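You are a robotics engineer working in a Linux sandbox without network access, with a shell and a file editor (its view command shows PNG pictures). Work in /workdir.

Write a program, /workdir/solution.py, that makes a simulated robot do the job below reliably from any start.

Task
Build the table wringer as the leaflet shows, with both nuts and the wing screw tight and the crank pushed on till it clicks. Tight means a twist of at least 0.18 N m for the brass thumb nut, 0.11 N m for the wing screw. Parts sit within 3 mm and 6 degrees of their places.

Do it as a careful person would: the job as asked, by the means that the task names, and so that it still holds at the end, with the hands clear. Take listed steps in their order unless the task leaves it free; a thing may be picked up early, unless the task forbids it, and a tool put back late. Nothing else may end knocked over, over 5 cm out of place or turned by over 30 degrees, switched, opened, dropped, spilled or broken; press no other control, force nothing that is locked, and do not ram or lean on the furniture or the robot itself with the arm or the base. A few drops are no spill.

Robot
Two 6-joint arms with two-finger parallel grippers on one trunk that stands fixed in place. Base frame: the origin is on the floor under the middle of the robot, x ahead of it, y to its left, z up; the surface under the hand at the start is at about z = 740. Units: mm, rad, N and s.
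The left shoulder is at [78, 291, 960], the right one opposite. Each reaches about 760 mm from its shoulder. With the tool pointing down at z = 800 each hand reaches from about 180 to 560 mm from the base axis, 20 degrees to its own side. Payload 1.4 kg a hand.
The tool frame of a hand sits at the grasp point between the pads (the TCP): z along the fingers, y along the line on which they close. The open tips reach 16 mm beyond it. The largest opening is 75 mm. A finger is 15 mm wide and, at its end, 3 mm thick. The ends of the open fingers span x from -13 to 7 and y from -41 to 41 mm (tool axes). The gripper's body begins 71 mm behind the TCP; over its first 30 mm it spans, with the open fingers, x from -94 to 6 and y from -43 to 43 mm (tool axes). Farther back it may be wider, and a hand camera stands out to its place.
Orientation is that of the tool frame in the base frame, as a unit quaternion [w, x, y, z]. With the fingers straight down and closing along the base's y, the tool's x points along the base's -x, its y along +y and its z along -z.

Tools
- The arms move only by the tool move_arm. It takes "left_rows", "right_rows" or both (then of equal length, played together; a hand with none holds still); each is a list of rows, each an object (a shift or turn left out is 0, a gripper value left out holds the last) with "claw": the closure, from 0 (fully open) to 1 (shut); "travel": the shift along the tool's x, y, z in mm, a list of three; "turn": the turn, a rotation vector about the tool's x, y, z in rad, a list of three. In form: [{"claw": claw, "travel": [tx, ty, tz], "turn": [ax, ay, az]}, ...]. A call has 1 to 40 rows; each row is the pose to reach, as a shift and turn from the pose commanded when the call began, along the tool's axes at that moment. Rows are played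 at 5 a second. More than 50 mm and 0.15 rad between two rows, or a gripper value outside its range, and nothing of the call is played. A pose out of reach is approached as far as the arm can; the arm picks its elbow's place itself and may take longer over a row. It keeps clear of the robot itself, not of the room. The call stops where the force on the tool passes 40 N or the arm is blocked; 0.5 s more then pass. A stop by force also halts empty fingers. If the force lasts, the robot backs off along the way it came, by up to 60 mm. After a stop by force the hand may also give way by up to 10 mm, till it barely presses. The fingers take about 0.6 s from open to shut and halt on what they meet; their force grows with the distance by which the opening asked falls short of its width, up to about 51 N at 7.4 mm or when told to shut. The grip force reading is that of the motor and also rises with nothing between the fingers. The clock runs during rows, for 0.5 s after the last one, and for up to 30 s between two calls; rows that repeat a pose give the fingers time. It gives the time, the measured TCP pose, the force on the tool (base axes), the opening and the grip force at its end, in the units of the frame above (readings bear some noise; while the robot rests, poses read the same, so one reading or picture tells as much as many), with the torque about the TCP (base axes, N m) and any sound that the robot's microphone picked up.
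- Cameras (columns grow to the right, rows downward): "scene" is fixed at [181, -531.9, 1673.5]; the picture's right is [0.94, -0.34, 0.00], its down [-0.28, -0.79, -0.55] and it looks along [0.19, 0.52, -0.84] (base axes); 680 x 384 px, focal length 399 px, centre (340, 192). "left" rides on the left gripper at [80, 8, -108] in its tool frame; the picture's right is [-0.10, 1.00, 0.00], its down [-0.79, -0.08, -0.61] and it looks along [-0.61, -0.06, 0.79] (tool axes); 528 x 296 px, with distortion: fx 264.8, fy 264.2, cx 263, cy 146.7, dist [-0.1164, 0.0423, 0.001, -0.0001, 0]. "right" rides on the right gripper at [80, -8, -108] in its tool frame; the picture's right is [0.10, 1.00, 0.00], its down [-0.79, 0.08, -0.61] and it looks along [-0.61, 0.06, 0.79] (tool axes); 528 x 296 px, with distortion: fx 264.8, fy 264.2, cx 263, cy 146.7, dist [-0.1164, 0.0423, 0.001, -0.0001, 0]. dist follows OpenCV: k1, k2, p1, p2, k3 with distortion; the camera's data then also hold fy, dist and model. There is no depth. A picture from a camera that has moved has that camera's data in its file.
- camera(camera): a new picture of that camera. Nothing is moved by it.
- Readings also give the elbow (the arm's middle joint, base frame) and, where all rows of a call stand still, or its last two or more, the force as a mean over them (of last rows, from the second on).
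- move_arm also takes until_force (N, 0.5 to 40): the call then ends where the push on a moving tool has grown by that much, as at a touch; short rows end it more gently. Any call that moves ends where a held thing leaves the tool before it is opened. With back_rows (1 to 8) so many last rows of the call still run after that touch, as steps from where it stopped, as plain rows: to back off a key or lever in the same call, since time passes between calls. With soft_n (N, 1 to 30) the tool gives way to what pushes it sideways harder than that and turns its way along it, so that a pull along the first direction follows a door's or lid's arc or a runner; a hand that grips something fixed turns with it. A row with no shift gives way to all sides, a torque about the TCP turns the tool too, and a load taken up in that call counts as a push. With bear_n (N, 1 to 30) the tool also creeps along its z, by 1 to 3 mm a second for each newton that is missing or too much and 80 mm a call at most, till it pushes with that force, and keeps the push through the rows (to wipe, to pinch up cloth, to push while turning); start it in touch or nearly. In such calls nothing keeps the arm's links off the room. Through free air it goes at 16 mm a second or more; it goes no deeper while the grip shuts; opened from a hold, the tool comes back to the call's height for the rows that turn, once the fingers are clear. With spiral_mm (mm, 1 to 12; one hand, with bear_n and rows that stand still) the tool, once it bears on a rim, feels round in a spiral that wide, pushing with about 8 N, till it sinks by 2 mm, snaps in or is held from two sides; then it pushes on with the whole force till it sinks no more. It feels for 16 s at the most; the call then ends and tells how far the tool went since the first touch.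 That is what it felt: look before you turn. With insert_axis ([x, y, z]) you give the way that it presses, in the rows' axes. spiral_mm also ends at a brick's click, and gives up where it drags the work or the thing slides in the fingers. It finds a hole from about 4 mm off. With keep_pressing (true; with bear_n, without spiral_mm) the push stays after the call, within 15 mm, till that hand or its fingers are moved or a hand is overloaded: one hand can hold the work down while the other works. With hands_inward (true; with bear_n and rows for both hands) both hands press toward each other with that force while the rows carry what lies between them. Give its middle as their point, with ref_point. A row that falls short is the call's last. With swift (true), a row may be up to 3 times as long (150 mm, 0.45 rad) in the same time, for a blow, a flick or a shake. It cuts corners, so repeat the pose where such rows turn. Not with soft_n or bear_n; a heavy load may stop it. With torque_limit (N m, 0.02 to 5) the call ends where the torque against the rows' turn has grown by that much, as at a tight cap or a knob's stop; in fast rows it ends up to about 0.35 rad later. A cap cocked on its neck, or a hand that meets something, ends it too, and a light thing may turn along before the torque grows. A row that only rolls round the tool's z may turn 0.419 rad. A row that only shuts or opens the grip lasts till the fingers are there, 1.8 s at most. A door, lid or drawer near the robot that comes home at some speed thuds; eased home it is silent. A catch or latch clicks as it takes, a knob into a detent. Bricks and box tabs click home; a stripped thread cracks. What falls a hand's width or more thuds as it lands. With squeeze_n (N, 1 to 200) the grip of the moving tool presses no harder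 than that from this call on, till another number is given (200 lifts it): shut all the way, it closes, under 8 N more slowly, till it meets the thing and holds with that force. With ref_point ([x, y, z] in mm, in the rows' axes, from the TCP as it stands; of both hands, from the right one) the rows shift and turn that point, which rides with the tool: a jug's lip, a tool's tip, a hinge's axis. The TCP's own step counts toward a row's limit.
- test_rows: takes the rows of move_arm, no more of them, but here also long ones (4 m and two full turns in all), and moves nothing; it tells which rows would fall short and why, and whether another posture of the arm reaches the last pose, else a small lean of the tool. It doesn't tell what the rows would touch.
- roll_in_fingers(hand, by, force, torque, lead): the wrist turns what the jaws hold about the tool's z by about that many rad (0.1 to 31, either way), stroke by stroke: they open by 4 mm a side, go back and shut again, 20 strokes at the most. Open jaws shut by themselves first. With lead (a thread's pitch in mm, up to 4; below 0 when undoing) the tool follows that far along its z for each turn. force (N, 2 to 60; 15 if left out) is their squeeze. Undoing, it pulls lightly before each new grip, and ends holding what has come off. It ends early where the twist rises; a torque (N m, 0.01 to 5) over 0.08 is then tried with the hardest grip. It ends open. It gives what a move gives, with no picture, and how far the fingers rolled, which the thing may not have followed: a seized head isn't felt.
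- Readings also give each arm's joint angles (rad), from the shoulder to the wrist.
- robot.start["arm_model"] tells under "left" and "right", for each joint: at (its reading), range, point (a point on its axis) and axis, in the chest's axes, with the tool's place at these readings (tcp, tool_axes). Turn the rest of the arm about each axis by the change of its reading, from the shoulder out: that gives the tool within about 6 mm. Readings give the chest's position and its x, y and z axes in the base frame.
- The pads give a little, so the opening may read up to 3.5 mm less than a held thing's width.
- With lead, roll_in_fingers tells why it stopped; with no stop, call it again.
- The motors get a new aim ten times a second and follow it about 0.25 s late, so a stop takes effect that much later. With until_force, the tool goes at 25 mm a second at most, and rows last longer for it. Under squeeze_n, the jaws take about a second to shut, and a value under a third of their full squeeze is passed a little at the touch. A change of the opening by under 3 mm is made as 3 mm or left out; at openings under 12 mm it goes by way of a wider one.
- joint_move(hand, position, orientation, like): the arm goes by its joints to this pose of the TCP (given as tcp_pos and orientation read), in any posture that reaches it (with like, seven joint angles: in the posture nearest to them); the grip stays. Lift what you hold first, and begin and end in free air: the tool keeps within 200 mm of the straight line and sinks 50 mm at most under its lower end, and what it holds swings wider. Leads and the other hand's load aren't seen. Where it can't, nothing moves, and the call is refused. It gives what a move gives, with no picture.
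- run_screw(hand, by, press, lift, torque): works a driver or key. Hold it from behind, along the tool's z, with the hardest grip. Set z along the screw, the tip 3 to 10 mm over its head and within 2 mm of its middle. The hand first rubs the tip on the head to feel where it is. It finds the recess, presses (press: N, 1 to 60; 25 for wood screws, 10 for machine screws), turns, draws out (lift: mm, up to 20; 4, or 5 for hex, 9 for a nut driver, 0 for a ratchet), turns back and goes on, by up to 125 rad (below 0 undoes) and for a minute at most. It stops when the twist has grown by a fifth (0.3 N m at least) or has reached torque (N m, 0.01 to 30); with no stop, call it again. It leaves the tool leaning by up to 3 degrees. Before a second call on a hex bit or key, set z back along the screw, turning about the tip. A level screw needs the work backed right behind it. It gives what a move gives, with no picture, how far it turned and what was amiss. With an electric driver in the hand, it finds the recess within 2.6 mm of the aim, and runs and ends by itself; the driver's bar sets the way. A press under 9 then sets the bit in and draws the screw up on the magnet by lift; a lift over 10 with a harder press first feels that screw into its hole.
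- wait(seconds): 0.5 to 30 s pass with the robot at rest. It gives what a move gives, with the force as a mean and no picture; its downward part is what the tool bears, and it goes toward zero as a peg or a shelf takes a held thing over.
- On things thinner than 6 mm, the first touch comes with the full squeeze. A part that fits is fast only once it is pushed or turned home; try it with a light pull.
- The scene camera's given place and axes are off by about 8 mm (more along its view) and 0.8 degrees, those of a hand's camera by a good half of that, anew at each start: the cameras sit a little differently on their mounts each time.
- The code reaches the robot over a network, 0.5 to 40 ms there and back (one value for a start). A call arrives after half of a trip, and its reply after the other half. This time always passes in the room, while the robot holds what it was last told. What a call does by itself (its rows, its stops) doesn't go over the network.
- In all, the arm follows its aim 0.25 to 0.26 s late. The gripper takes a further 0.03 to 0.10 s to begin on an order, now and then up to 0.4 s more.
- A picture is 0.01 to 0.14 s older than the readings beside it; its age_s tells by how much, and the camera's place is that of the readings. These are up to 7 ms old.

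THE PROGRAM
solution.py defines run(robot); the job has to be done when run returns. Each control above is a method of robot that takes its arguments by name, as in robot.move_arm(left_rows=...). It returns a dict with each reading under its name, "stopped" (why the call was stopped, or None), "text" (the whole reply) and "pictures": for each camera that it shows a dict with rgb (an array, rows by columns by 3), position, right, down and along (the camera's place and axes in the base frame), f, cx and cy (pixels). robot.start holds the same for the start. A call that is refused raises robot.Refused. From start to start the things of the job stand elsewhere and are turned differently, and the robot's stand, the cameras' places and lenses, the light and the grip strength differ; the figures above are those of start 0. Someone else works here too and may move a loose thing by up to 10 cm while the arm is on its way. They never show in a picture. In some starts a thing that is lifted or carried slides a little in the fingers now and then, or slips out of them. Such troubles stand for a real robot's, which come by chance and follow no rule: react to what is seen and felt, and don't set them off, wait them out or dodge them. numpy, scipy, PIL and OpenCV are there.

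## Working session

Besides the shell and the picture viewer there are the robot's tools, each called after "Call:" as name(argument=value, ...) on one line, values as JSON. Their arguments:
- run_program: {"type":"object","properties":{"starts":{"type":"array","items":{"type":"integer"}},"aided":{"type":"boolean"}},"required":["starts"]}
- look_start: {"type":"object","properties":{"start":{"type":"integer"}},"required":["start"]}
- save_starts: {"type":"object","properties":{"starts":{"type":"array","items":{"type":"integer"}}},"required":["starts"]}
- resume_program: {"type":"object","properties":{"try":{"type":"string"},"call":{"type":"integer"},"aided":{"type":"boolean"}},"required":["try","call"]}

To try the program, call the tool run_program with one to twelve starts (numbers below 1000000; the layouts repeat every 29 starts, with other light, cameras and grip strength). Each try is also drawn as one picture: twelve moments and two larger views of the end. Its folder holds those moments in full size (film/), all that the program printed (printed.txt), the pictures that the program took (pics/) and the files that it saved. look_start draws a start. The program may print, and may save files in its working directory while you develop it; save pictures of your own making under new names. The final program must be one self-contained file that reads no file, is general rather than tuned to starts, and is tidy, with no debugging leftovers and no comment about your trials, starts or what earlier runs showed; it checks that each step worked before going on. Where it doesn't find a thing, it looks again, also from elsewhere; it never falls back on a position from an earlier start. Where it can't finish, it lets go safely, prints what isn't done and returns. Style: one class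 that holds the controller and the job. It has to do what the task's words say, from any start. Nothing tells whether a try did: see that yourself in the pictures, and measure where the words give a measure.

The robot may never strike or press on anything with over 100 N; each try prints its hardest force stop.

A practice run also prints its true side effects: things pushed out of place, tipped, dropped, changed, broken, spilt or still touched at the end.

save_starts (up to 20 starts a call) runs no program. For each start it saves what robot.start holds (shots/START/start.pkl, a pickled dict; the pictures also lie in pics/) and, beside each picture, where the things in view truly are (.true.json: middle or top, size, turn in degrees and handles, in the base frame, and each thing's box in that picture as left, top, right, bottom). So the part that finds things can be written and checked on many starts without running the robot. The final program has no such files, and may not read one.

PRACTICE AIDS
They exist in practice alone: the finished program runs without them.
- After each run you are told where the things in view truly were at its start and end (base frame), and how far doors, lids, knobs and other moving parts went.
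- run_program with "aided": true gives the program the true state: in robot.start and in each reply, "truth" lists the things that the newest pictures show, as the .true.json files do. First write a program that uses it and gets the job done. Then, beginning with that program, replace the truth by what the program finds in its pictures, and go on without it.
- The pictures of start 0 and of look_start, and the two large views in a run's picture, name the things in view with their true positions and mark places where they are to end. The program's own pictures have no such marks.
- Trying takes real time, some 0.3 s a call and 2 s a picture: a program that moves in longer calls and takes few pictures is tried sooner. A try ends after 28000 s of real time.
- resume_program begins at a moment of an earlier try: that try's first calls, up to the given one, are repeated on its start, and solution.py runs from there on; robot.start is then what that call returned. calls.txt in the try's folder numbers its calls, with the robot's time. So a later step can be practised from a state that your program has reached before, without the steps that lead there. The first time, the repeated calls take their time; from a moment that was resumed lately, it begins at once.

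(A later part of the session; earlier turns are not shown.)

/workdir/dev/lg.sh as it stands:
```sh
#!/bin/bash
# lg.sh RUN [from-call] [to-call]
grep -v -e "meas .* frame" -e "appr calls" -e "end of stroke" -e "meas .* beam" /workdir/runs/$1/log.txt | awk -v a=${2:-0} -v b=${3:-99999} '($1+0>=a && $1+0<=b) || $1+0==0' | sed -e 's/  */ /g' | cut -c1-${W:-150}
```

```bash
cd /workdir && W=170 dev/lg.sh 036_start79 | grep -v -e "meas " -e " load " | head -90
```

```text
44 55s CK survey cpu 46
44 55s walks 522 (5.3, [(1, -30)], ['spring', 'board', 'block'], array([349., 37.]), -122)
44 55s PLAN pan left cost 3.9 tilt 0 lean 0 at [-43. 48.6 13. ] [275.3 474.1 740. ] -> [349.3 36.7 752. ] cpu 0.3
44 55s PLAN wooden roller left cost 2.5 tilt 20 lean 0 at [18.3 0. -4.7] [428.3 446.1 770. ] -> [349.3 36.7 818. ] cpu 1.7
44 55s PLAN top roller left cost 2.2 tilt 10 lean 0 at [ 0.9 0. -4.9] [510. 438.9 770. ] -> [349.3 36.7 862. ] cpu 1.0
44 55s PLAN spring left cost 2.0 tilt 10 lean 0 at [ 0.5 0. 16. ] [295.1 125.2 740. ] -> [430. 270. 740.] cpu 0.1
51 96s shut 11.5 [2.5, -1.9, 2.5]
60 110s PLAN board right cost 2.0 tilt 10 lean 0 at [-0.1 0. 11. ] [ 416.2 -172.8 740. ] -> [ 430. -210. 740.] cpu 0.2
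68 127s shut 49.1 [-1.5, -0.9, 4.4]
77 136s PLAN block right cost 2.0 tilt 10 lean 0 at [ 0. 0. 21.] [ 314.6 -147.4 740. ] -> [ 400. -390. 740.] cpu 0.0
82 145s shut 24.4 [-3.3, -3.3, 4.5]
91 156s SWING 1 -30 right 53.2 [103.1 0. 166.5] [-177.3 0. 31.3]
96 166s frame [418.4 45.4] -92 miss [-43.8 53.7 0. ] [ 0. 0. 30.1]
96 166s CK swing cpu 72
96 166s walks 5 (2.3, [(1, -30)], [], array([348., 37.]), -122)
96 166s PLAN pan left cost 3.9 tilt 0 lean 0 at [-43. 48.6 13. ] [275. 474. 740.] -> [348.4 36.9 752. ] cpu 0.3
96 166s PLAN wooden roller left cost 2.5 tilt 20 lean 0 at [18.3 0. -4.7] [428.3 446.1 770. ] -> [348.4 36.9 818. ] cpu 1.5
96 166s PLAN top roller left cost 2.2 tilt 10 lean 0 at [ 0.9 0. -4.9] [510. 438.9 770. ] -> [348.4 36.9 862. ] cpu 0.9
96 166s SWING 1 -30 right 53.2 [103.1 -0. 166.5] [-177.3 0. 31.3]
101 190s frame [418. 45.1] -92 miss [-43.7 54.8 0. ] [ 0. 0. 29.8]
101 190s CK swing cpu 88
101 190s walks 5 (2.3, [(1, -30)], [], array([348., 37.]), -122)
101 190s PLAN pan left cost 3.9 tilt 0 lean 0 at [-43. 48.6 13. ] [275. 474. 740.] -> [348. 36.8 752. ] cpu 0.3
101 190s PLAN wooden roller left cost 2.5 tilt 20 lean 0 at [18.3 0. -4.7] [428.3 446.1 770. ] -> [348. 36.8 818. ] cpu 1.5
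101 190s PLAN top roller left cost 2.3 tilt 10 lean 0 at [ 0.9 0. -4.9] [510. 438.9 770. ] -> [348. 36.8 862. ] cpu 0.9
101 190s SWING 1 -30 right 53.2 [103.1 0. 166.5] [-177.3 0. 31.3]
108 218s shut 19.9 [-0.2, -5.0, 24.7]
112 225s frame [417.9 44.4] -92 miss [-43.6 55.2 0. ] [ 0. 0. 29.9]
112 225s CK swing cpu 105
112 225s walks 5 (2.3, [(1, -30)], [], array([348., 36.]), -122)
112 225s PLAN pan left cost 3.9 tilt 0 lean 0 at [-43. 48.6 13. ] [275.2 474.2 740. ] -> [347.9 36.3 752. ] cpu 0.2
112 225s PLAN wooden roller left cost 2.5 tilt 20 lean 0 at [18.3 0. -4.7] [428.3 446.1 770. ] -> [347.9 36.3 818. ] cpu 1.4
112 225s PLAN top roller left cost 2.2 tilt 10 lean 0 at [ 0.9 0. -4.9] [510. 438.9 770. ] -> [347.9 36.3 862. ] cpu 0.9
112 225s SWING 1 -30 right 53.2 [103.1 0. 166.5] [-177.3 0. 31.3]
116 246s > move_arm | stops so far: 1, the hardest at 40 N stopped in row 5 (right hand): the force on the tool passed its limit at 40 N (the readings are from after the 
116 246s walks 5 (2.3, [(1, -30)], [], array([349., 36.]), -122)
116 246s PLAN pan left cost 3.9 tilt 0 lean 0 at [-43. 48.6 13. ] [275.2 474.2 740. ] -> [348.6 36.4 752. ] cpu 0.2
116 246s PLAN wooden roller left cost 2.5 tilt 20 lean 0 at [18.3 0. -4.7] [428.3 446.1 770. ] -> [348.6 36.4 818. ] cpu 1.5
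116 246s PLAN top roller left cost 2.2 tilt 10 lean 0 at [ 0.9 0. -4.9] [510. 438.9 770. ] -> [348.6 36.4 862. ] cpu 1.1
116 246s SWING 1 -30 right 53.2 [103.1 0. 166.5] [-177.3 0. 31.3]
122 268s shut 53.9 [-12.0, -5.8, -0.3]
130 283s frame [343.5 29.6] -122 miss [ 8.5 -0.7 0. ] [ 0. 0. -0.3]
130 283s CK swing cpu 137
130 283s PLAN pan left cost 3.9 tilt 0 lean 0 at [-43. 48.6 13. ] [274.9 473.9 740. ] -> [343.5 29.6 752. ] cpu 0.3
130 283s PLAN wooden roller left cost 2.5 tilt 20 lean 0 at [18.3 0. -4.7] [428.3 446.1 770. ] -> [343.5 29.6 818. ] cpu 1.5
130 283s PLAN top roller left cost 2.3 tilt 10 lean 0 at [ 0.9 0. -4.9] [510. 438.9 770. ] -> [343.5 29.6 862. ] cpu 0.8
130 283s CK placed cpu 152
130 283s INSTALL pan [ 0. 0. 12.]
130 283s PLAN pan left cost 3.9 tilt 0 lean 0 at [-43. 48.6 13. ] [274.9 473.9 740. ] -> [343.5 29.6 752. ] cpu 0.2
137 311s shut 2.4 [2.4, 1.7, 3.4]
152 329s creep to 156.0 True -0.3,-1.2,172.5 -0.0,-0.5,166.2 -0.5,0.1,164.6 0.7,0.1,162.4 0.0,-0.3,158.6 0.1,-0.2,156.6 F [-0.9, 0.4, 2.0]
162 339s creep to 99.0 True -0.2,-0.3,112.4 -0.6,0.1,107.6 -0.1,-0.2,105.1 -0.2,0.7,102.3 -0.2,0.1,100.5 0.4,0.1,98.2 F [-0.5, 1.1, 1.1]
169 346s creep to 69.0 True 0.3,0.2,83.3 -0.2,0.6,78.2 -0.2,0.5,75.2 -0.6,-0.8,73.0 -0.8,-0.5,70.7 -0.5,-0.4,68.8 F [-0.2, 0.1, 2.2]
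177 354s creep to 18.0 True -1.1,-0.4,31.0 -0.6,-1.2,28.1 0.0,-0.5,26.0 0.1,0.2,23.4 -0.0,0.9,21.1 0.5,1.1,17.8 F [-2.0, 2.5, 2.1]
180 357s creep to -1.0 True -0.5,1.0,5.4 -0.2,-0.2,2.3 0.2,0.2,-0.3 F [-2.1, 1.8, 1.9]
183 360s GAUGE 183 pan [ 0.4 -0.3 0.8] 0.90/243 [ 0.2 -0.3 179.9]
183 360s CK pan cpu 154
183 360s INSTALL bearing [100. 0. 56.]
183 360s PLAN bearing left cost 2.5 tilt -10 lean 0 at [ 0. 0. 15.] [449.2 216.8 740. ] -> [190. 60. 740.] cpu 1.0
183 360s PLAN bearing right cost 4.5 tilt -10 lean 0 at [ 0. 0. 15.] [190. 60. 740.] -> [290.3 -54.2 846. ] cpu 1.0
189 373s shut 24.6 [-1.8, 0.5, 2.7]
198 386s PLAN bearing right cost 4.0 tilt -10 lean 0 at [ 0. 0. 15.] [190. 60. 740.] -> [290.3 -54.2 846. ] cpu 0.2
200 397s > move_arm | right hand out of reach, approached as far as the arm can: row 26 (row 26: the arm would meet the robot's body; short by 25.0 mm and 0.035 rad) stop
203 400s > move_arm | right hand out of reach, approached as far as the arm can: row 2 (row 2: the arm would meet the robot's body; short by 3.0 mm and 0.0 rad) stops so 
206 402s shut 0.0 [-2.3, -3.9, 3.3]
208 406s SETBACK the grip on the bearing missed
208 406s INSTALL bearing [100. 0. 56.]
208 406s PLAN bearing right cost 4.0 tilt -10 lean 0 at [ 0. 0. 15.] [189.2 60.3 740. ] -> [290.4 -54.3 846. ] cpu 0.1
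212 409s > move_arm | right hand out of reach, approached as far as the arm can: row 1 (row 1: the arm would meet the robot's body; short by 3.0 mm and 0.0 rad) stops so 
213 410s > move_arm | right hand out of reach, approached as far as the arm can: row 2 (row 2: the arm would meet the robot's body; short by 3.0 mm and 0.0 rad) stops so 
215 412s shut 0.0 [0.9, 1.1, 1.0]
217 416s SETBACK the grip on the bearing missed
217 416s INSTALL bearing [100. 0. 56.]
217 416s PLAN bearing right cost 4.0 tilt -10 lean 0 at [ 0. 0. 15.] [189.6 60.4 740. ] -> [290.4 -54.3 846. ] cpu 0.1
220 419s > move_arm | right hand out of reach, approached as far as the arm can: row 4 (row 4: the arm would meet the robot's body; short by 11.0 mm and 0.0 rad) stops so
221 420s > move_arm | right hand out of reach, approached as far as the arm can: row 2 (row 2: the arm would meet the robot's body; short by 5.0 mm and 0.0 rad) stops so 
224 423s shut 0.0 [-3.0, -7.1, 1.8]
226 425s > move_arm | right hand out of reach, approached as far as the arm can: row 1 (row 1: the arm would meet the robot's body; short by 5.0 mm and 0.0 rad) stops so 
226 425s SETBACK the grip on the bearing missed
226 425s INSTALL bearing [100. 0. 56.]
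226 425s PLAN bearing right cost 4.0 tilt -10 lean 0 at [ 0. 0. 15.] [190.4 60.3 740. ] -> [290.4 -54.3 846. ] cpu 0.2
229 428s > move_arm | right hand out of reach, approached as far as the arm can: row 1 (row 1: the arm would meet the robot's body; short by 9.0 mm and 0.0 rad) stops so 
230 429s > move_arm | right hand out of reach, approached as far as the arm can: row 3 (row 3: the arm would meet the robot's body; short by 5.0 mm and 0.0 rad) stops so 
232 431s > move_arm | right hand out of reach, approached as far as the arm can: row 1 (row 1: the arm would meet the robot's body; short by 3.0 mm and 0.0 rad) stops so 
233 432s shut 0.0 [-0.2, 0.2, 1.7]
235 435s SETBACK the grip on the bearing missed
235 435s INSTALL bearing [100. 0. 56.]
235 435s PLAN bearing right cost 4.0 tilt -10 lean 0 at [ 0. 0. 15.] [188.9 60.7 740. ] -> [290.4 -54.3 846. ] cpu 0.1
238 438s > move_arm | right hand out of reach, approached as far as the arm can: row 4 (row 4: the arm would meet the robot's body; short by 7.0 mm and 0.0 rad) stops so 
239 439s > move_arm | right hand out of reach, approached as far as the arm can: row 2 (row 2: the arm would meet the robot's body; short by 4.0 mm and 0.0 rad) stops so 
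```

```bash
cd /workdir && awk '$1>=88 && $1<=124' runs/036_start79/log.txt | cut -c1-230 | grep -v PLAN; ls runs/036_start79/ov | head -40 | tr '\n' ' '; cat src/g_filter.py | sed -n 1,122p
```

```text
91 156s   meas 91 block share 0.91 n 127 sur 1  [-0.3  2.4  0.8] [-0.1  0.1 -0.7]
91 156s SWING 1 -30 right 53.2 [103.1   0.  166.5] [-177.3    0.    31.3]
94 161s   meas 94 frame share 0.33 n 645 sur 4 BAD [-0.4 -2.3  0.9] [-0.1  0.1  0.1]
96 166s   meas 96 frame share 0.89 n 721 sur 7  [ 1.3 -2.6  1.7] [-0.1 -0.3  0. ]
96 166s   frame [418.4  45.4] -92 miss [-43.8  53.7   0. ] [ 0.   0.  30.1]
96 166s CK swing cpu 72
96 166s walks 5 (2.3, [(1, -30)], [], array([348.,  37.]), -122)
96 166s SWING 1 -30 right 53.2 [103.1  -0.  166.5] [-177.3    0.    31.3]
99 186s   meas 99 frame share 0.19 n 539 sur 0 BAD [-0.6 -0.5  0.4] [0.  0.1 0.1]
101 190s   meas 101 frame share 0.90 n 752 sur 6  [ 0.6 -0.4  2.1] [ 0.1 -0.1 -0.2]
101 190s   frame [418.   45.1] -92 miss [-43.7  54.8   0. ] [ 0.   0.  29.8]
101 190s CK swing cpu 88
101 190s walks 5 (2.3, [(1, -30)], [], array([348.,  37.]), -122)
101 190s SWING 1 -30 right 53.2 [103.1   0.  166.5] [-177.3    0.    31.3]
104 213s   meas 104 frame share 0.91 n 682 sur 11  [-0.1 -2.9  0.6] [-0.3 -0.3  0.1]
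107 217s   appr calls 2 miss [37.5  2.6 21. ] F [14.8, -5.9, 34.9]
108 218s   shut 19.9 [-0.2, -5.0, 24.7]
112 225s   meas 112 frame share 0.87 n 638 sur 5  [ 6.5 -7.5  0.4] [-0.1 -0.2  0.4]
112 225s   frame [417.9  44.4] -92 miss [-43.6  55.2   0. ] [ 0.   0.  29.9]
112 225s CK swing cpu 105
112 225s walks 5 (2.3, [(1, -30)], [], array([348.,  36.]), -122)
112 225s SWING 1 -30 right 53.2 [103.1   0.  166.5] [-177.3    0.    31.3]
114 243s   meas 114 frame share 0.89 n 650 sur 9  [0.3 2.2 1. ] [ 0.1 -0.1 -0. ]
116 246s   > move_arm | stops so far: 1, the hardest at 40 N stopped in row 5 (right hand): the force on the tool passed its limit at 40 N (the readings are from after the stop); the commanded pose is now the measured one
116 246s walks 5 (2.3, [(1, -30)], [], array([349.,  36.]), -122)
116 246s SWING 1 -30 right 53.2 [103.1   0.  166.5] [-177.3    0.    31.3]
118 263s   meas 118 frame share 0.89 n 661 sur 22  [1.9 1.7 0.2] [ 0.  -0.2 -0.2]
121 267s   appr calls 2 miss [-1.6 -0.5 -2.7] F [-7.6, -5.1, -1.7]
122 268s   shut 53.9 [-12.0, -5.8, -0.3]
0012.jpg 0012.pkl 0014.jpg 0014.pkl 0016.jpg 0016.pkl 0018.jpg 0018.pkl 0020.jpg 0020.pkl 0022.jpg 0022.pkl 0024.jpg 0024.pkl 0026.jpg 0026.pkl 0029.jpg 0029.pkl 0031.jpg 0031.pkl 0033.jpg 0033.pkl 0035.jpg 0035.pkl 0037.jpg 0037.pkl 0039.jpg 0039.pkl 0041.jpg 0041.pkl 0043.jpg 0043.pkl 0048.jpg 0048.pkl 0053.jpg 0053.pkl 0055.jpg 0055.pkl 0060.jpg 0060.pkl class Wringer:
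    """The controller of both arms, and the job."""

    def __init__(self, robot):
        self.robot, self.reply = robot, robot.start
        count = len(ARM_SPREAD)
        self.cov = np.diag(np.tile(ARM_SPREAD ** 2, 2))
        self.arm_slot = {"left": slice(0, count), "right": slice(count, 2 * count)}
        self.errors = {hand: ARM_USUAL.copy() for hand in HANDS}
        self.seen_at = {hand: np.zeros(6) for hand in HANDS}
        self.order = {hand: self.reading(hand) for hand in HANDS}
        self.opening = dict.fromkeys(HANDS, OPEN)
        self.load = dict.fromkeys(HANDS)
        self.mount, self.given, self.lens = {}, {}, {}
        self.things, self.frame, self.table, self.clicked = [], None, None, False
        self.random = np.random.default_rng(0)

    # -- what is known: the errors of the arms and the places of the things --------------------

    def add_thing(self, kind, pose, spread=(8.0, 0.1)):
        thing = thing_at(kind, pose)
        thing.slot = len(self.cov)
        self.cov = np.pad(self.cov, (0, 3))
        self.things.append(thing)
        self.doubt(thing, *spread)
        return thing

    def doubt(self, thing, mm, rad):
        """Keeps the thing's pose as a guess that is only this good."""
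        slot = slice(thing.slot, thing.slot + 3)
        self.cov[slot] = self.cov[:, slot] = 0
        self.cov[slot, slot] = np.diag([mm ** 2, mm ** 2, rad ** 2])

    def follows(self, things):
        """How the filter's state changes when these things shift and turn with the frame."""
        G = np.zeros((len(self.cov), 3))
        for thing in things:
            x, y = (thing.pose - self.frame.pose)[:2, 3]
            G[thing.slot:thing.slot + 3] = (1, 0, -y), (0, 1, x), (0, 0, 1)
        return G

    def loosen(self, thing, mm, rad):
        """Allows for a thing having moved a little; the frame takes its parts along."""
        if thing is self.frame:
            G = self.follows([t for t in self.things if t.seat or t is thing])
        else:
            G = np.eye(len(self.cov))[:, thing.slot:thing.slot + 3]
        self.cov += G * np.square((mm, mm, rad)) @ G.T

    def attach(self, thing, spot, pose):
        """From now on a part's place is known as well as the frame's, but for its play."""
        thing.seat, thing.pose = spot, pose
        self.doubt(thing, 0, 0)
        A = np.eye(len(self.cov))
        A[:, self.frame.slot:self.frame.slot + 3] += self.follows([thing])
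        self.cov = A @ self.cov @ A.T
        self.loosen(thing, 0.8, 0.8 / thing.model.radius)

    def forget_local(self, hand, q):
        """The local part of an arm's error holds only near the posture where it was seen."""
        keep = np.exp(-norm(q - self.seen_at[hand]) / 0.5)
        self.seen_at[hand] = q
        rows = np.arange(len(self.cov))[self.arm_slot[hand]][LOCAL]
        self.errors[hand][LOCAL] *= keep
        self.cov[rows] *= keep
        self.cov[:, rows] *= keep
        self.cov[rows, rows] += (1 - keep ** 2) * ARM_SPREAD[LOCAL] ** 2

    def eye(self, pic):
        return true_tool(pic.hand, pic.q, self.errors[pic.hand]) @ self.mount[pic.hand]

    def expect(self, pic, thing):
        """The thing's pose in the camera's axes, and its derivative by the filter's state."""
        self.forget_local(pic.hand, pic.q)
        nudges = 1e-3 * ARM_SPREAD
        errors = self.errors[pic.hand] + np.r_[[0 * nudges], np.diag(nudges)]
        T = inv(true_tool(pic.hand, pic.q, errors) @ self.mount[pic.hand]) @ thing.pose
        H = np.zeros((6, len(self.cov)))
        H[:, self.arm_slot[pic.hand]] = untwist(inv(T[0]) @ T[1:]).T / nudges
        H[:3, thing.slot:thing.slot + 2] = thing.pose[:2, :3].T
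        H[3:, thing.slot + 2] = thing.pose[2, :3]
        return T[0], H

    def occluders(self, pic, thing):
        back = inv(self.eye(pic))
        others = [(o.model, back @ o.pose) for o in self.things
                  if o is not thing and not o.hand and not o.lost]
        load = self.load[pic.hand]
        if load and load is not thing:
            others.append((load.model, inv(self.mount[pic.hand]) @ load.held))
        return others

    def measure(self, pic, thing, start=None, least=0.55):
        """Fits a resting thing in a picture; a good fit goes into the filter."""
        expected, H = self.expect(pic, thing)
        sight = inv(expected)[:3, 3] - thing.model.middle
        floor = np.diag([0.12 ** 2] * 3 + [(0.08 * DEG) ** 2] * 3) + thing.model.slack
        floor[:3, :3] += np.outer(sight, sight) * 0.003 ** 2
        spread = H @ self.cov @ H.T + floor
        blur = np.sqrt(np.trace(spread[:3, :3]) + np.trace(spread[3:, 3:]) * thing.model.radius ** 2 / 3)
        reach = np.clip(1.5 * blur * pic.focal[0] / norm(sight), 3, 10 if start is None else 6)
        reaches = [r for r in (reach, 0.55 * reach) if r > 2.5] + [2.5]
        fit = fit_edges(pic, thing.model, expected, spread, self.occluders(pic, thing), start, reaches)
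        miss = untwist(inv(expected) @ fit.T)
        fit.surprise = miss @ np.linalg.solve(spread, miss)
        fit.good = fit.share >= least and fit.count >= 12 and fit.surprise < 60
        if fit.good:
            damp = np.linalg.inv(2 * np.eye(6) + fit.info @ floor)
            info, pull = damp @ fit.info, damp @ (fit.info + np.linalg.inv(spread)) @ miss
            gain = self.cov @ H.T @ np.linalg.inv(np.eye(6) + info @ (spread - floor))
            self.cov -= gain @ info @ H @ self.cov
            self.cov = (self.cov + self.cov.T) / 2
            self.correct(gain @ pull)
        return fit

    def correct(self, change):
        for hand in HANDS:
            self.errors[hand] += change[self.arm_slot[hand]]
        for thing in self.things:
            dx, dy, turn = change[thing.slot:thing.slot + 3]
            thing.pose = shift(dx, dy, 0) @ about(thing.pose[:3, 3], spin("z", turn)) @ thing.pose
```

```bash
cd /workdir && cat dev/ovs.py; python3 dev/ovs.py 036_start79 94,99,104,114
```

```text
import sys,cv2,numpy as np,glob
# ovs.py run n,n,n [run n,n]  -> tmp/a.png
ims=[]
a=sys.argv[1:]
for run,ns in zip(a[::2],a[1::2]):
    for n in ns.split(','):
        im=cv2.imread(glob.glob(f'/workdir/runs/{run}*/ov/{int(n):04d}.jpg')[0]); ims.append(im)
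k=len(ims); c=1 if k==1 else 2 if k<=4 else 3
w=min(1056,1600//c); ims=[cv2.resize(i,(w,w*592//1056),interpolation=cv2.INTER_AREA) for i in ims]
while len(ims)%c: ims.append(0*ims[0])
cv2.imwrite('/workdir/tmp/a.png',np.vstack([np.hstack(ims[i:i+c]) for i in range(0,len(ims),c)]))
```

View /workdir/tmp/a.png

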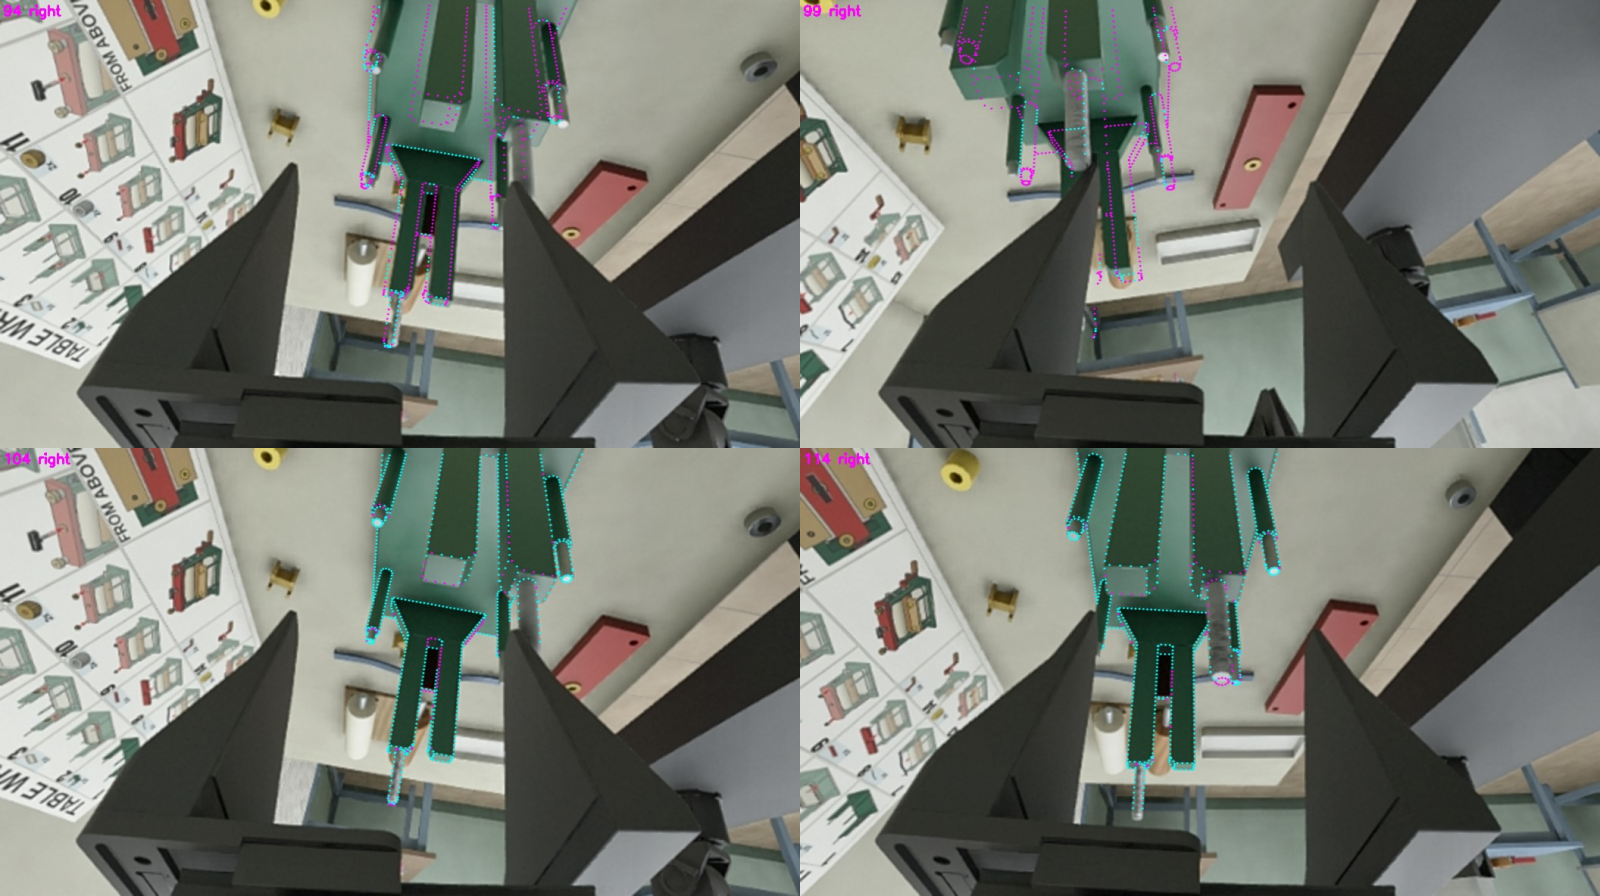

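```bash
cd /workdir && W=200 dev/lg.sh 036_start81 | grep -v -e "meas " | awk '/CK placed/{f=1} f' | head -90
```

```text
128 288s CK placed cpu 173
128 288s INSTALL pan [ 0. 0. 12.]
128 288s PLAN pan left cost 2.3 tilt 20 lean 0 at [ 0. 48.6 13. ] [294.9 628.4 740. ] -> [360.2 227.2 760. ] cpu 0.2
131 302s SETBACK the pan is not where it was
131 302s RECOVER
145 337s INSTALL pan [ 0. 0. 12.]
145 337s PLAN pan left cost 2.3 tilt 20 lean 0 at [ 0. 48.6 13. ] [267.7 634.6 740. ] -> [386.5 238.4 760. ] cpu 0.2
152 347s shut 2.4 [1.8, 2.6, 3.1]
154 349s load 154 pan share 0.93 n 416 w 2.4 [ 1.8 -0. 1. ] [-0.1 -0.2 -0.1]
156 353s load 156 pan share 0.79 n 415 w 2.2 [3.6 0.1 6.9] [ 0.4 -0.9 -0.4]
162 361s load 162 pan share 0.83 n 412 w 2.2 [-0.3 0. 0.4] [ 0.1 0.1 -0. ]
168 366s creep to 156.0 True 0.0,-0.4,172.0 -0.1,1.0,165.6 -0.4,-0.2,163.7 -0.2,0.1,161.7 0.0,0.2,158.7 0.2,0.5,156.0 F [-0.7, 0.7, 1.6]
172 370s load 172 pan share 0.89 n 403 w 2.2 [-0.4 0. 0.4] [ 0.1 0. -0. ]
178 376s creep to 99.0 True -0.9,-0.0,113.7 0.3,0.3,108.6 -0.2,0.1,105.9 0.3,-0.4,102.8 0.1,-0.6,101.4 0.4,-0.0,98.2 F [-0.8, -0.3, 2.0]
185 383s creep to 69.0 True -0.6,0.9,82.7 0.2,-0.5,78.0 0.7,0.2,75.8 0.5,-0.0,73.5 -0.2,-0.1,70.9 0.1,-0.3,68.3 F [-1.0, 0.6, 2.0]
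188 386s load 188 pan share 0.80 n 346 w 2.2 [-0.6 0. 0.3] [ 0.1 0.1 -0. ]
194 392s creep to 18.0 True -0.2,-0.2,31.4 0.4,0.1,26.7 -0.3,0.3,24.5 -0.5,-0.0,21.5 -0.2,-0.2,19.1 0.1,-0.4,17.6 F [0.3, -0.6, 1.9]
197 395s creep to 8.0 True -0.2,0.3,11.9 -0.1,0.5,9.9 0.1,-0.6,7.4 F [-1.1, -0.5, 1.8]
200 397s GAUGE 200 pan [-1.1 -0.3 0.2] 0.97/394 [-0. 0.2 -0.5]
200 397s CK pan cpu 182
200 397s INSTALL bearing [100. 0. 56.]
200 397s PLAN bearing left cost 4.8 tilt -30 lean 0 at [ 0. 0. 15.] [646.3 399.3 740. ] -> [473.7 287.2 816. ] cpu 0.1
207 410s shut 24.6 [1.2, 0.2, 0.1]
209 412s load 209 bearing share 0.97 n 56 w 24.6 [1.4 0. 0.5] [-0.5 -0.3 -0.1]
211 414s load 211 bearing share 0.92 n 55 w 24.6 [1.4 0.1 0.4] [-0.6 0.3 0.1]
217 421s load 217 bearing share 0.93 n 55 w 24.6 [1.4 0.2 0.3] [-0.4 0.5 -0.2]
224 428s creep to 112.0 True 0.2,-0.8,129.5 0.2,-0.2,121.9 0.7,-0.0,118.9 -0.2,-0.1,116.6 -0.1,-0.6,113.8 -0.8,0.0,111.0 F [-0.7, -0.3, 1.9]
231 437s creep to 20.0 True 0.4,-0.8,25.6 0.5,-0.6,23.1 0.9,-0.1,20.8 F [-0.3, -1.2, 2.8]
234 439s GAUGE 234 bearing [ 0.6 0.4 -4. ] 0.87/28 [-0.6 -0.8 -0. ]
234 439s CK bearing cpu 183
234 439s INSTALL bearing [-100. 0. 56.]
234 439s route cpu 0.7 rows None
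234 439s route cpu 0.8 rows None
242 458s shut 27.3 [-13.6, 0.4, 1.4]
247 472s PLAN bearing left cost 5.2 tilt 0 lean 0 at [ 0. 0. 15.] [481.9 414. 740. ] -> [303.9 181.7 836. ] cpu 0.1
252 481s shut 24.6 [-7.8, -1.8, 4.9]
254 483s load 254 bearing share 0.99 n 98 w 24.6 [ 0.4 -0.1 0.8] [-0.1 -1.2 0. ]
256 488s load 256 bearing share 0.99 n 98 w 24.6 [ 0.4 -0.1 0.8] [-0.1 -1.1 0.1]
261 493s load 261 bearing share 0.84 n 89 w 24.6 [ 0.3 -0.1 0.7] [-0.1 -0.5 0. ]
267 499s creep to 112.0 False -0.2,-0.4,128.8 -0.1,-0.5,123.8 0.3,-0.6,122.0 -0.2,0.8,118.2 -0.0,0.5,117.8 0.0,0.6,117.3 F [2.9, -3.2, 13.9]
270 507s creep to 112.0 True 0.7,0.2,113.1 0.8,0.6,112.2 F [6.9, -2.5, 1.5]
270 507s WIGGLE True [ 0.8 0.6 112.2]
277 516s creep to 40.0 True -0.5,-0.7,47.2 -0.4,-0.3,44.2 -1.1,-0.5,41.5 -0.7,-0.3,39.2 F [-0.2, 0.5, 2.0]
280 518s GAUGE 280 bearing [-0.9 -1.3 -1.1] 0.91/37 [ 0.5 0.9 179.8]
280 518s CK bearing cpu 187
280 518s INSTALL wooden roller [ 0. 0. 78.]
280 518s PLAN wooden roller left cost 2.3 tilt 20 lean 0 at [ 1.7 0. -4.7] [445.5 612.2 770. ] -> [389.3 235. 818. ] cpu 0.9
280 518s route cpu 1.1 rows None
280 518s route cpu 1.3 rows None
284 531s SETBACK the wooden roller is not where it was
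284 531s RECOVER
286 537s INSTALL wooden roller [ 0. 0. 78.]
286 537s PLAN wooden roller left cost 2.0 tilt 20 lean 0 at [ 1.7 0. -4.7] [377.4 623.9 770. ] -> [389.3 235. 818. ] cpu 0.9
293 551s shut 43.3 [4.4, 3.9, 4.2]
295 554s load 295 wooden roller share 0.90 n 34 w 43.3 [-7.5 0.1 10.9] [-0.1 0.3 -0.1]
297 558s load 297 wooden roller share 0.77 n 34 w 43.3 [-0. 0. 0.1] [-0.1 0. -0. ]
302 564s load 302 wooden roller share 0.73 n 34 w 43.3 [-0. 0. 0.1] [-0. 0. 0.]
308 569s creep to 96.0 True -0.2,-1.0,109.5 -1.3,0.6,103.5 -0.3,-0.3,102.5 1.0,0.6,99.8 1.8,-0.3,97.4 1.1,-0.6,95.9 F [0.1, 0.2, 0.0]
312 574s creep to -18.0 False 3.7,0.5,83.0 4.1,0.4,82.2 4.6,0.7,81.4 F [-11.8, -3.2, -4.0]
317 580s creep to -18.0 False -2.7,-0.4,83.7 -7.4,-0.3,83.8 -9.3,-0.4,84.8 -9.4,-0.7,85.7 -9.7,-0.2,87.9 F [8.7, 4.4, -0.7]
322 586s load 322 wooden roller share 1.00 n 16 w 43.3 [-0.1 -0. -0.2] [ 0.1 -1.1 0.2]
328 592s creep to 16.0 True -1.6,0.7,29.1 -0.7,-0.3,24.6 -0.6,-0.6,21.8 -0.8,-0.9,19.2 -0.4,-1.2,17.4 -0.0,-0.8,15.5 F [-1.9, 0.9, 4.1]
329 593s > move_arm | stopped in row 3 (left hand): the force on the tool changed by as much as was asked; the commanded pose now lies on the row's line, as far along as the tool got
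331 597s load 331 wooden roller share 0.68 n 42 w 43.3 [-1.2 -0. -0.1] [-0. 1.1 -0.2]
336 603s creep to 96.0 True -2.4,5.3,106.6 -3.9,3.3,104.5 -1.5,0.7,101.8 -0.5,0.7,100.6 -1.1,0.7,98.2 -0.2,1.3,94.9 F [-6.2, -0.4, -5.9]
340 607s creep to -18.0 False 5.0,1.5,84.8 5.5,2.0,83.8 5.9,1.4,82.4 F [-10.7, -2.4, -4.2]
344 612s creep to -18.0 False -2.6,-0.4,85.1 -5.9,-0.4,85.1 -6.7,-0.4,87.1 -7.1,-0.7,88.2 F [8.0, 4.1, -2.8]
349 618s load 349 wooden roller share 0.94 n 18 w 43.3 [ 0.7 -0. 0.4] [0.1 1.2 0.1]
355 624s creep to 16.0 True -1.1,-0.2,30.2 -0.4,0.0,24.9 -0.1,-0.3,22.4 -0.2,-0.3,20.6 -0.2,-0.1,18.2 -0.3,-0.1,16.7 F [-1.1, 0.0, 1.7]
356 626s > move_arm | stopped in row 4 (left hand): the force on the tool changed by as much as was asked; the commanded pose now lies on the row's line, as far along as the tool got
358 630s load 358 wooden roller share 0.69 n 39 w 43.3 [ 0.3 -0. -0.2] [ 0. 0.5 -0. ]
363 635s creep to 96.0 True -3.9,5.7,106.3 1.6,4.7,104.4 5.1,0.8,102.0 6.3,0.6,100.5 6.6,0.8,99.2 6.3,0.5,96.7 F [-1.3, 0.2, 1.6]
367 640s creep to -18.0 False 7.8,1.4,81.5 8.4,1.7,81.2 8.9,1.6,80.9 F [-13.4, -4.1, -4.8]
372 646s creep to -18.0 False 2.7,-0.7,84.1 -0.4,-0.5,84.6 -4.7,-0.6,84.9 -5.6,-0.4,86.0 -5.8,-0.7,87.2 F [7.7, 4.6, -2.0]
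377 652s load 377 wooden roller share 0.88 n 20 w 43.3 [ 0.9 -0. 0.1] [ 0.1 -1.3 0.2]
382 657s creep to 16.0 False 4.1,-0.3,30.0 5.5,0.6,27.2 5.2,0.4,25.7 4.7,0.2,23.3 4.3,-0.6,22.5 4.3,-0.9,21.6 F [-19.3, 6.9, 19.1]
385 668s WIGGLE False [ 5. -2. 21.]
387 672s load 387 wooden roller share 0.84 n 40 w 43.6 [ 0.3 -0.1 0.7] [ 0.2 -2.7 0.2]
393 678s creep to 96.0 True 4.1,4.2,107.9 -6.5,1.0,103.6 -6.7,0.8,101.8 -6.6,0.4,99.3 -6.2,1.1,97.0 -6.3,1.3,95.1 F [-0.8, 0.8, 0.1]
399 685s creep to -18.0 False -0.5,0.6,84.2 3.7,0.7,84.8 6.8,0.5,84.0 6.8,0.2,82.9 7.4,0.4,82.1 F [-10.0, -3.5, -4.3]
404 691s creep to -18.0 False -0.5,-0.8,84.9 -5.0,-0.7,84.0 -6.8,-1.2,85.5 -6.9,-1.0,86.7 -7.2,-0.7,88.2 F [8.1, 3.5, -1.9]
409 697s load 409 wooden roller share 0.94 n 16 w 43.6 [-0.1 -0. -0.1] [ 0. -0.7 0. ]
418 706s creep to 16.0 True -5.0,0.3,32.5 -5.7,-1.1,22.4 -5.4,-1.2,20.4 -5.6,-0.9,19.5 -5.1,-1.0,17.2 -5.0,-0.9,15.9 F [0.4, 0.0, 6.7]
419 707s > move_arm | stopped in row 4 (left hand): the force on the tool changed by as much as was asked; the commanded pose now lies on the row's line, as far along as the tool got
421 712s load 421 wooden roller share 0.87 n 60 w 43.6 [-1.6 0. -1.9] [-0.3 5.4 -0.5]
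428 718s creep to 96.0 True -5.3,3.6,107.4 -0.0,5.2,103.7 1.6,4.6,102.1 2.3,4.2,100.8 2.0,4.2,98.8 1.9,4.0,96.5 F [3.2, -2.5, 1.1]
432 723s creep to -18.0 False 4.2,4.6,84.9 5.1,5.0,83.9 5.1,4.8,82.3 F [-8.7, -3.1, -4.4]
440 733s creep to -18.0 False -0.9,3.7,85.1 -6.2,2.9,88.4 -7.0,2.4,90.0 -7.9,2.2,91.0 -8.6,2.0,92.8 -9.2,2.3,93.7 F [13.4, 1.8, -4.8]
445 739s load 445 wooden roller share 0.88 n 20 w 43.3 [-0.2 -0. 0.1] [0. 1.9 0.1]
450 744s creep to 16.0 False -1.8,2.7,34.4 -1.4,3.3,33.6 -1.2,3.5,32.4 -0.8,3.4,30.1 -0.6,3.7,30.0 -0.6,3.9,29.7 F [5.7, -12.2, 3.4]
```

```bash
cd /workdir && awk '$1>=322 && $1<=331' runs/036_start81/log.txt | cut -c1-420; sed -n '326,332p' runs/036_start81/calls.txt | cut -c1-250; python3 dev/ovs.py 036_start81 280,302,322,331; W=200 dev/lg.sh 036_start81 451 | grep -v -e "meas " | grep -v '^[A-Z ]' | tail -32
```

```text
322 586s   meas 322 frame share 0.77 n 239 sur 2  [ 0.9 -0.3  0.7] [-0.1 -0.1  0.1]
322 586s   load 322 wooden roller share 1.00 n 16 w 43.3 [-0.1 -0.  -0.2] [ 0.1 -1.1  0.2]
328 592s   creep to 16.0 True -1.6,0.7,29.1 -0.7,-0.3,24.6 -0.6,-0.6,21.8 -0.8,-0.9,19.2 -0.4,-1.2,17.4 -0.0,-0.8,15.5 F [-1.9, 0.9, 4.1]
329 593s   > move_arm | stopped in row 3 (left hand): the force on the tool changed by as much as was asked; the commanded pose now lies on the row's line, as far along as the tool got
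331 597s   meas 331 frame share 0.84 n 183 sur 1  [ 0.5  0.3 -0.2] [-0. -0.  0.]
331 597s   load 331 wooden roller share 0.68 n 42 w 43.3 [-1.2 -0.  -0.1] [-0.   1.1 -0.2]
326 590.0 s move_arm
327 590.9 s move_arm
328 591.8 s move_arm
329 593.1 s move_arm
330 597.4 s move_arm
331 597.4 s camera
332 598.7 s move_arm
458 754s creep to 16.0 True -0.6,3.8,27.5 -0.6,3.6,23.1 -0.6,3.8,21.1 -0.2,3.7,19.0 -0.2,3.8,17.4 -0.3,3.6,14.9 F [4.0, -9.1, 5.2]
458 754s WIGGLE True [-0.3 3.6 14.9]
459 755s > move_arm | stopped in row 3 (left hand): the force on the tool changed by as much as was asked; the commanded pose now lies on the row's line, as far along as the tool got
461 760s load 461 wooden roller share 0.94 n 58 w 43.3 [ 1.7 -0. 0.4] [0.1 0.6 0.3]
465 764s creep to 96.0 True -5.5,5.6,104.9 -4.7,0.7,101.2 -3.7,0.0,100.0 -3.1,-0.4,97.3 -3.5,-0.8,95.9 F [-0.7, 0.3, 0.9]
471 771s creep to -18.0 False 1.8,1.2,83.5 6.7,1.2,83.7 7.6,0.4,83.6 8.3,0.8,81.1 8.9,0.8,79.8 F [-12.6, -4.3, -3.8]
476 777s creep to -18.0 False 2.9,-0.4,84.3 -1.0,-0.3,84.4 -4.3,-0.5,84.6 -5.4,-0.3,86.1 -5.5,0.3,87.5 F [7.4, 3.2, -2.0]
481 783s load 481 wooden roller share 1.00 n 26 w 43.3 [-0.2 0.1 -0.3] [0.1 1. 0.5]
483 785s creep to 16.0 False 1.5,-0.9,25.9 1.2,-1.5,22.5 1.1,-2.1,21.5 F [-19.0, 15.1, 19.6]
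487 798s creep to 16.0 True -0.2,-2.4,17.3 -0.1,-2.2,16.7 F [1.8, 5.3, -1.1]
487 798s WIGGLE True [-0.1 -2.2 16.7]
488 799s > move_arm | stopped in row 4 (left hand): the force on the tool changed by as much as was asked; the commanded pose now lies on the row's line, as far along as the tool got
490 806s SETBACK the wooden roller does not go in
490 806s RECOVER
492 810s load 492 wooden roller share 0.88 n 71 w 43.6 [-2.6 0.1 -0.8] [0. 3.7 0.1]
497 816s INSTALL wooden roller [ 0. 0. 78.]
497 816s PLAN wooden roller left cost 2.0 tilt 20 lean 0 at [ 1.7 0. -4.7] [374.2 614.5 770. ] -> [389.4 234.9 818. ] cpu 0.9
500 819s SETBACK the wooden roller is not where it was
500 819s RECOVER
502 823s INSTALL wooden roller [ 0. 0. 78.]
502 823s SETBACK no grips lead the wooden roller to its place
502 823s INSTALL wooden roller [ 0. 0. 78.]
502 823s SETBACK no grips lead the wooden roller to its place
<run_path>.Setback: no grips lead the wooden roller to its place

502 823s CK crash cpu 203
```

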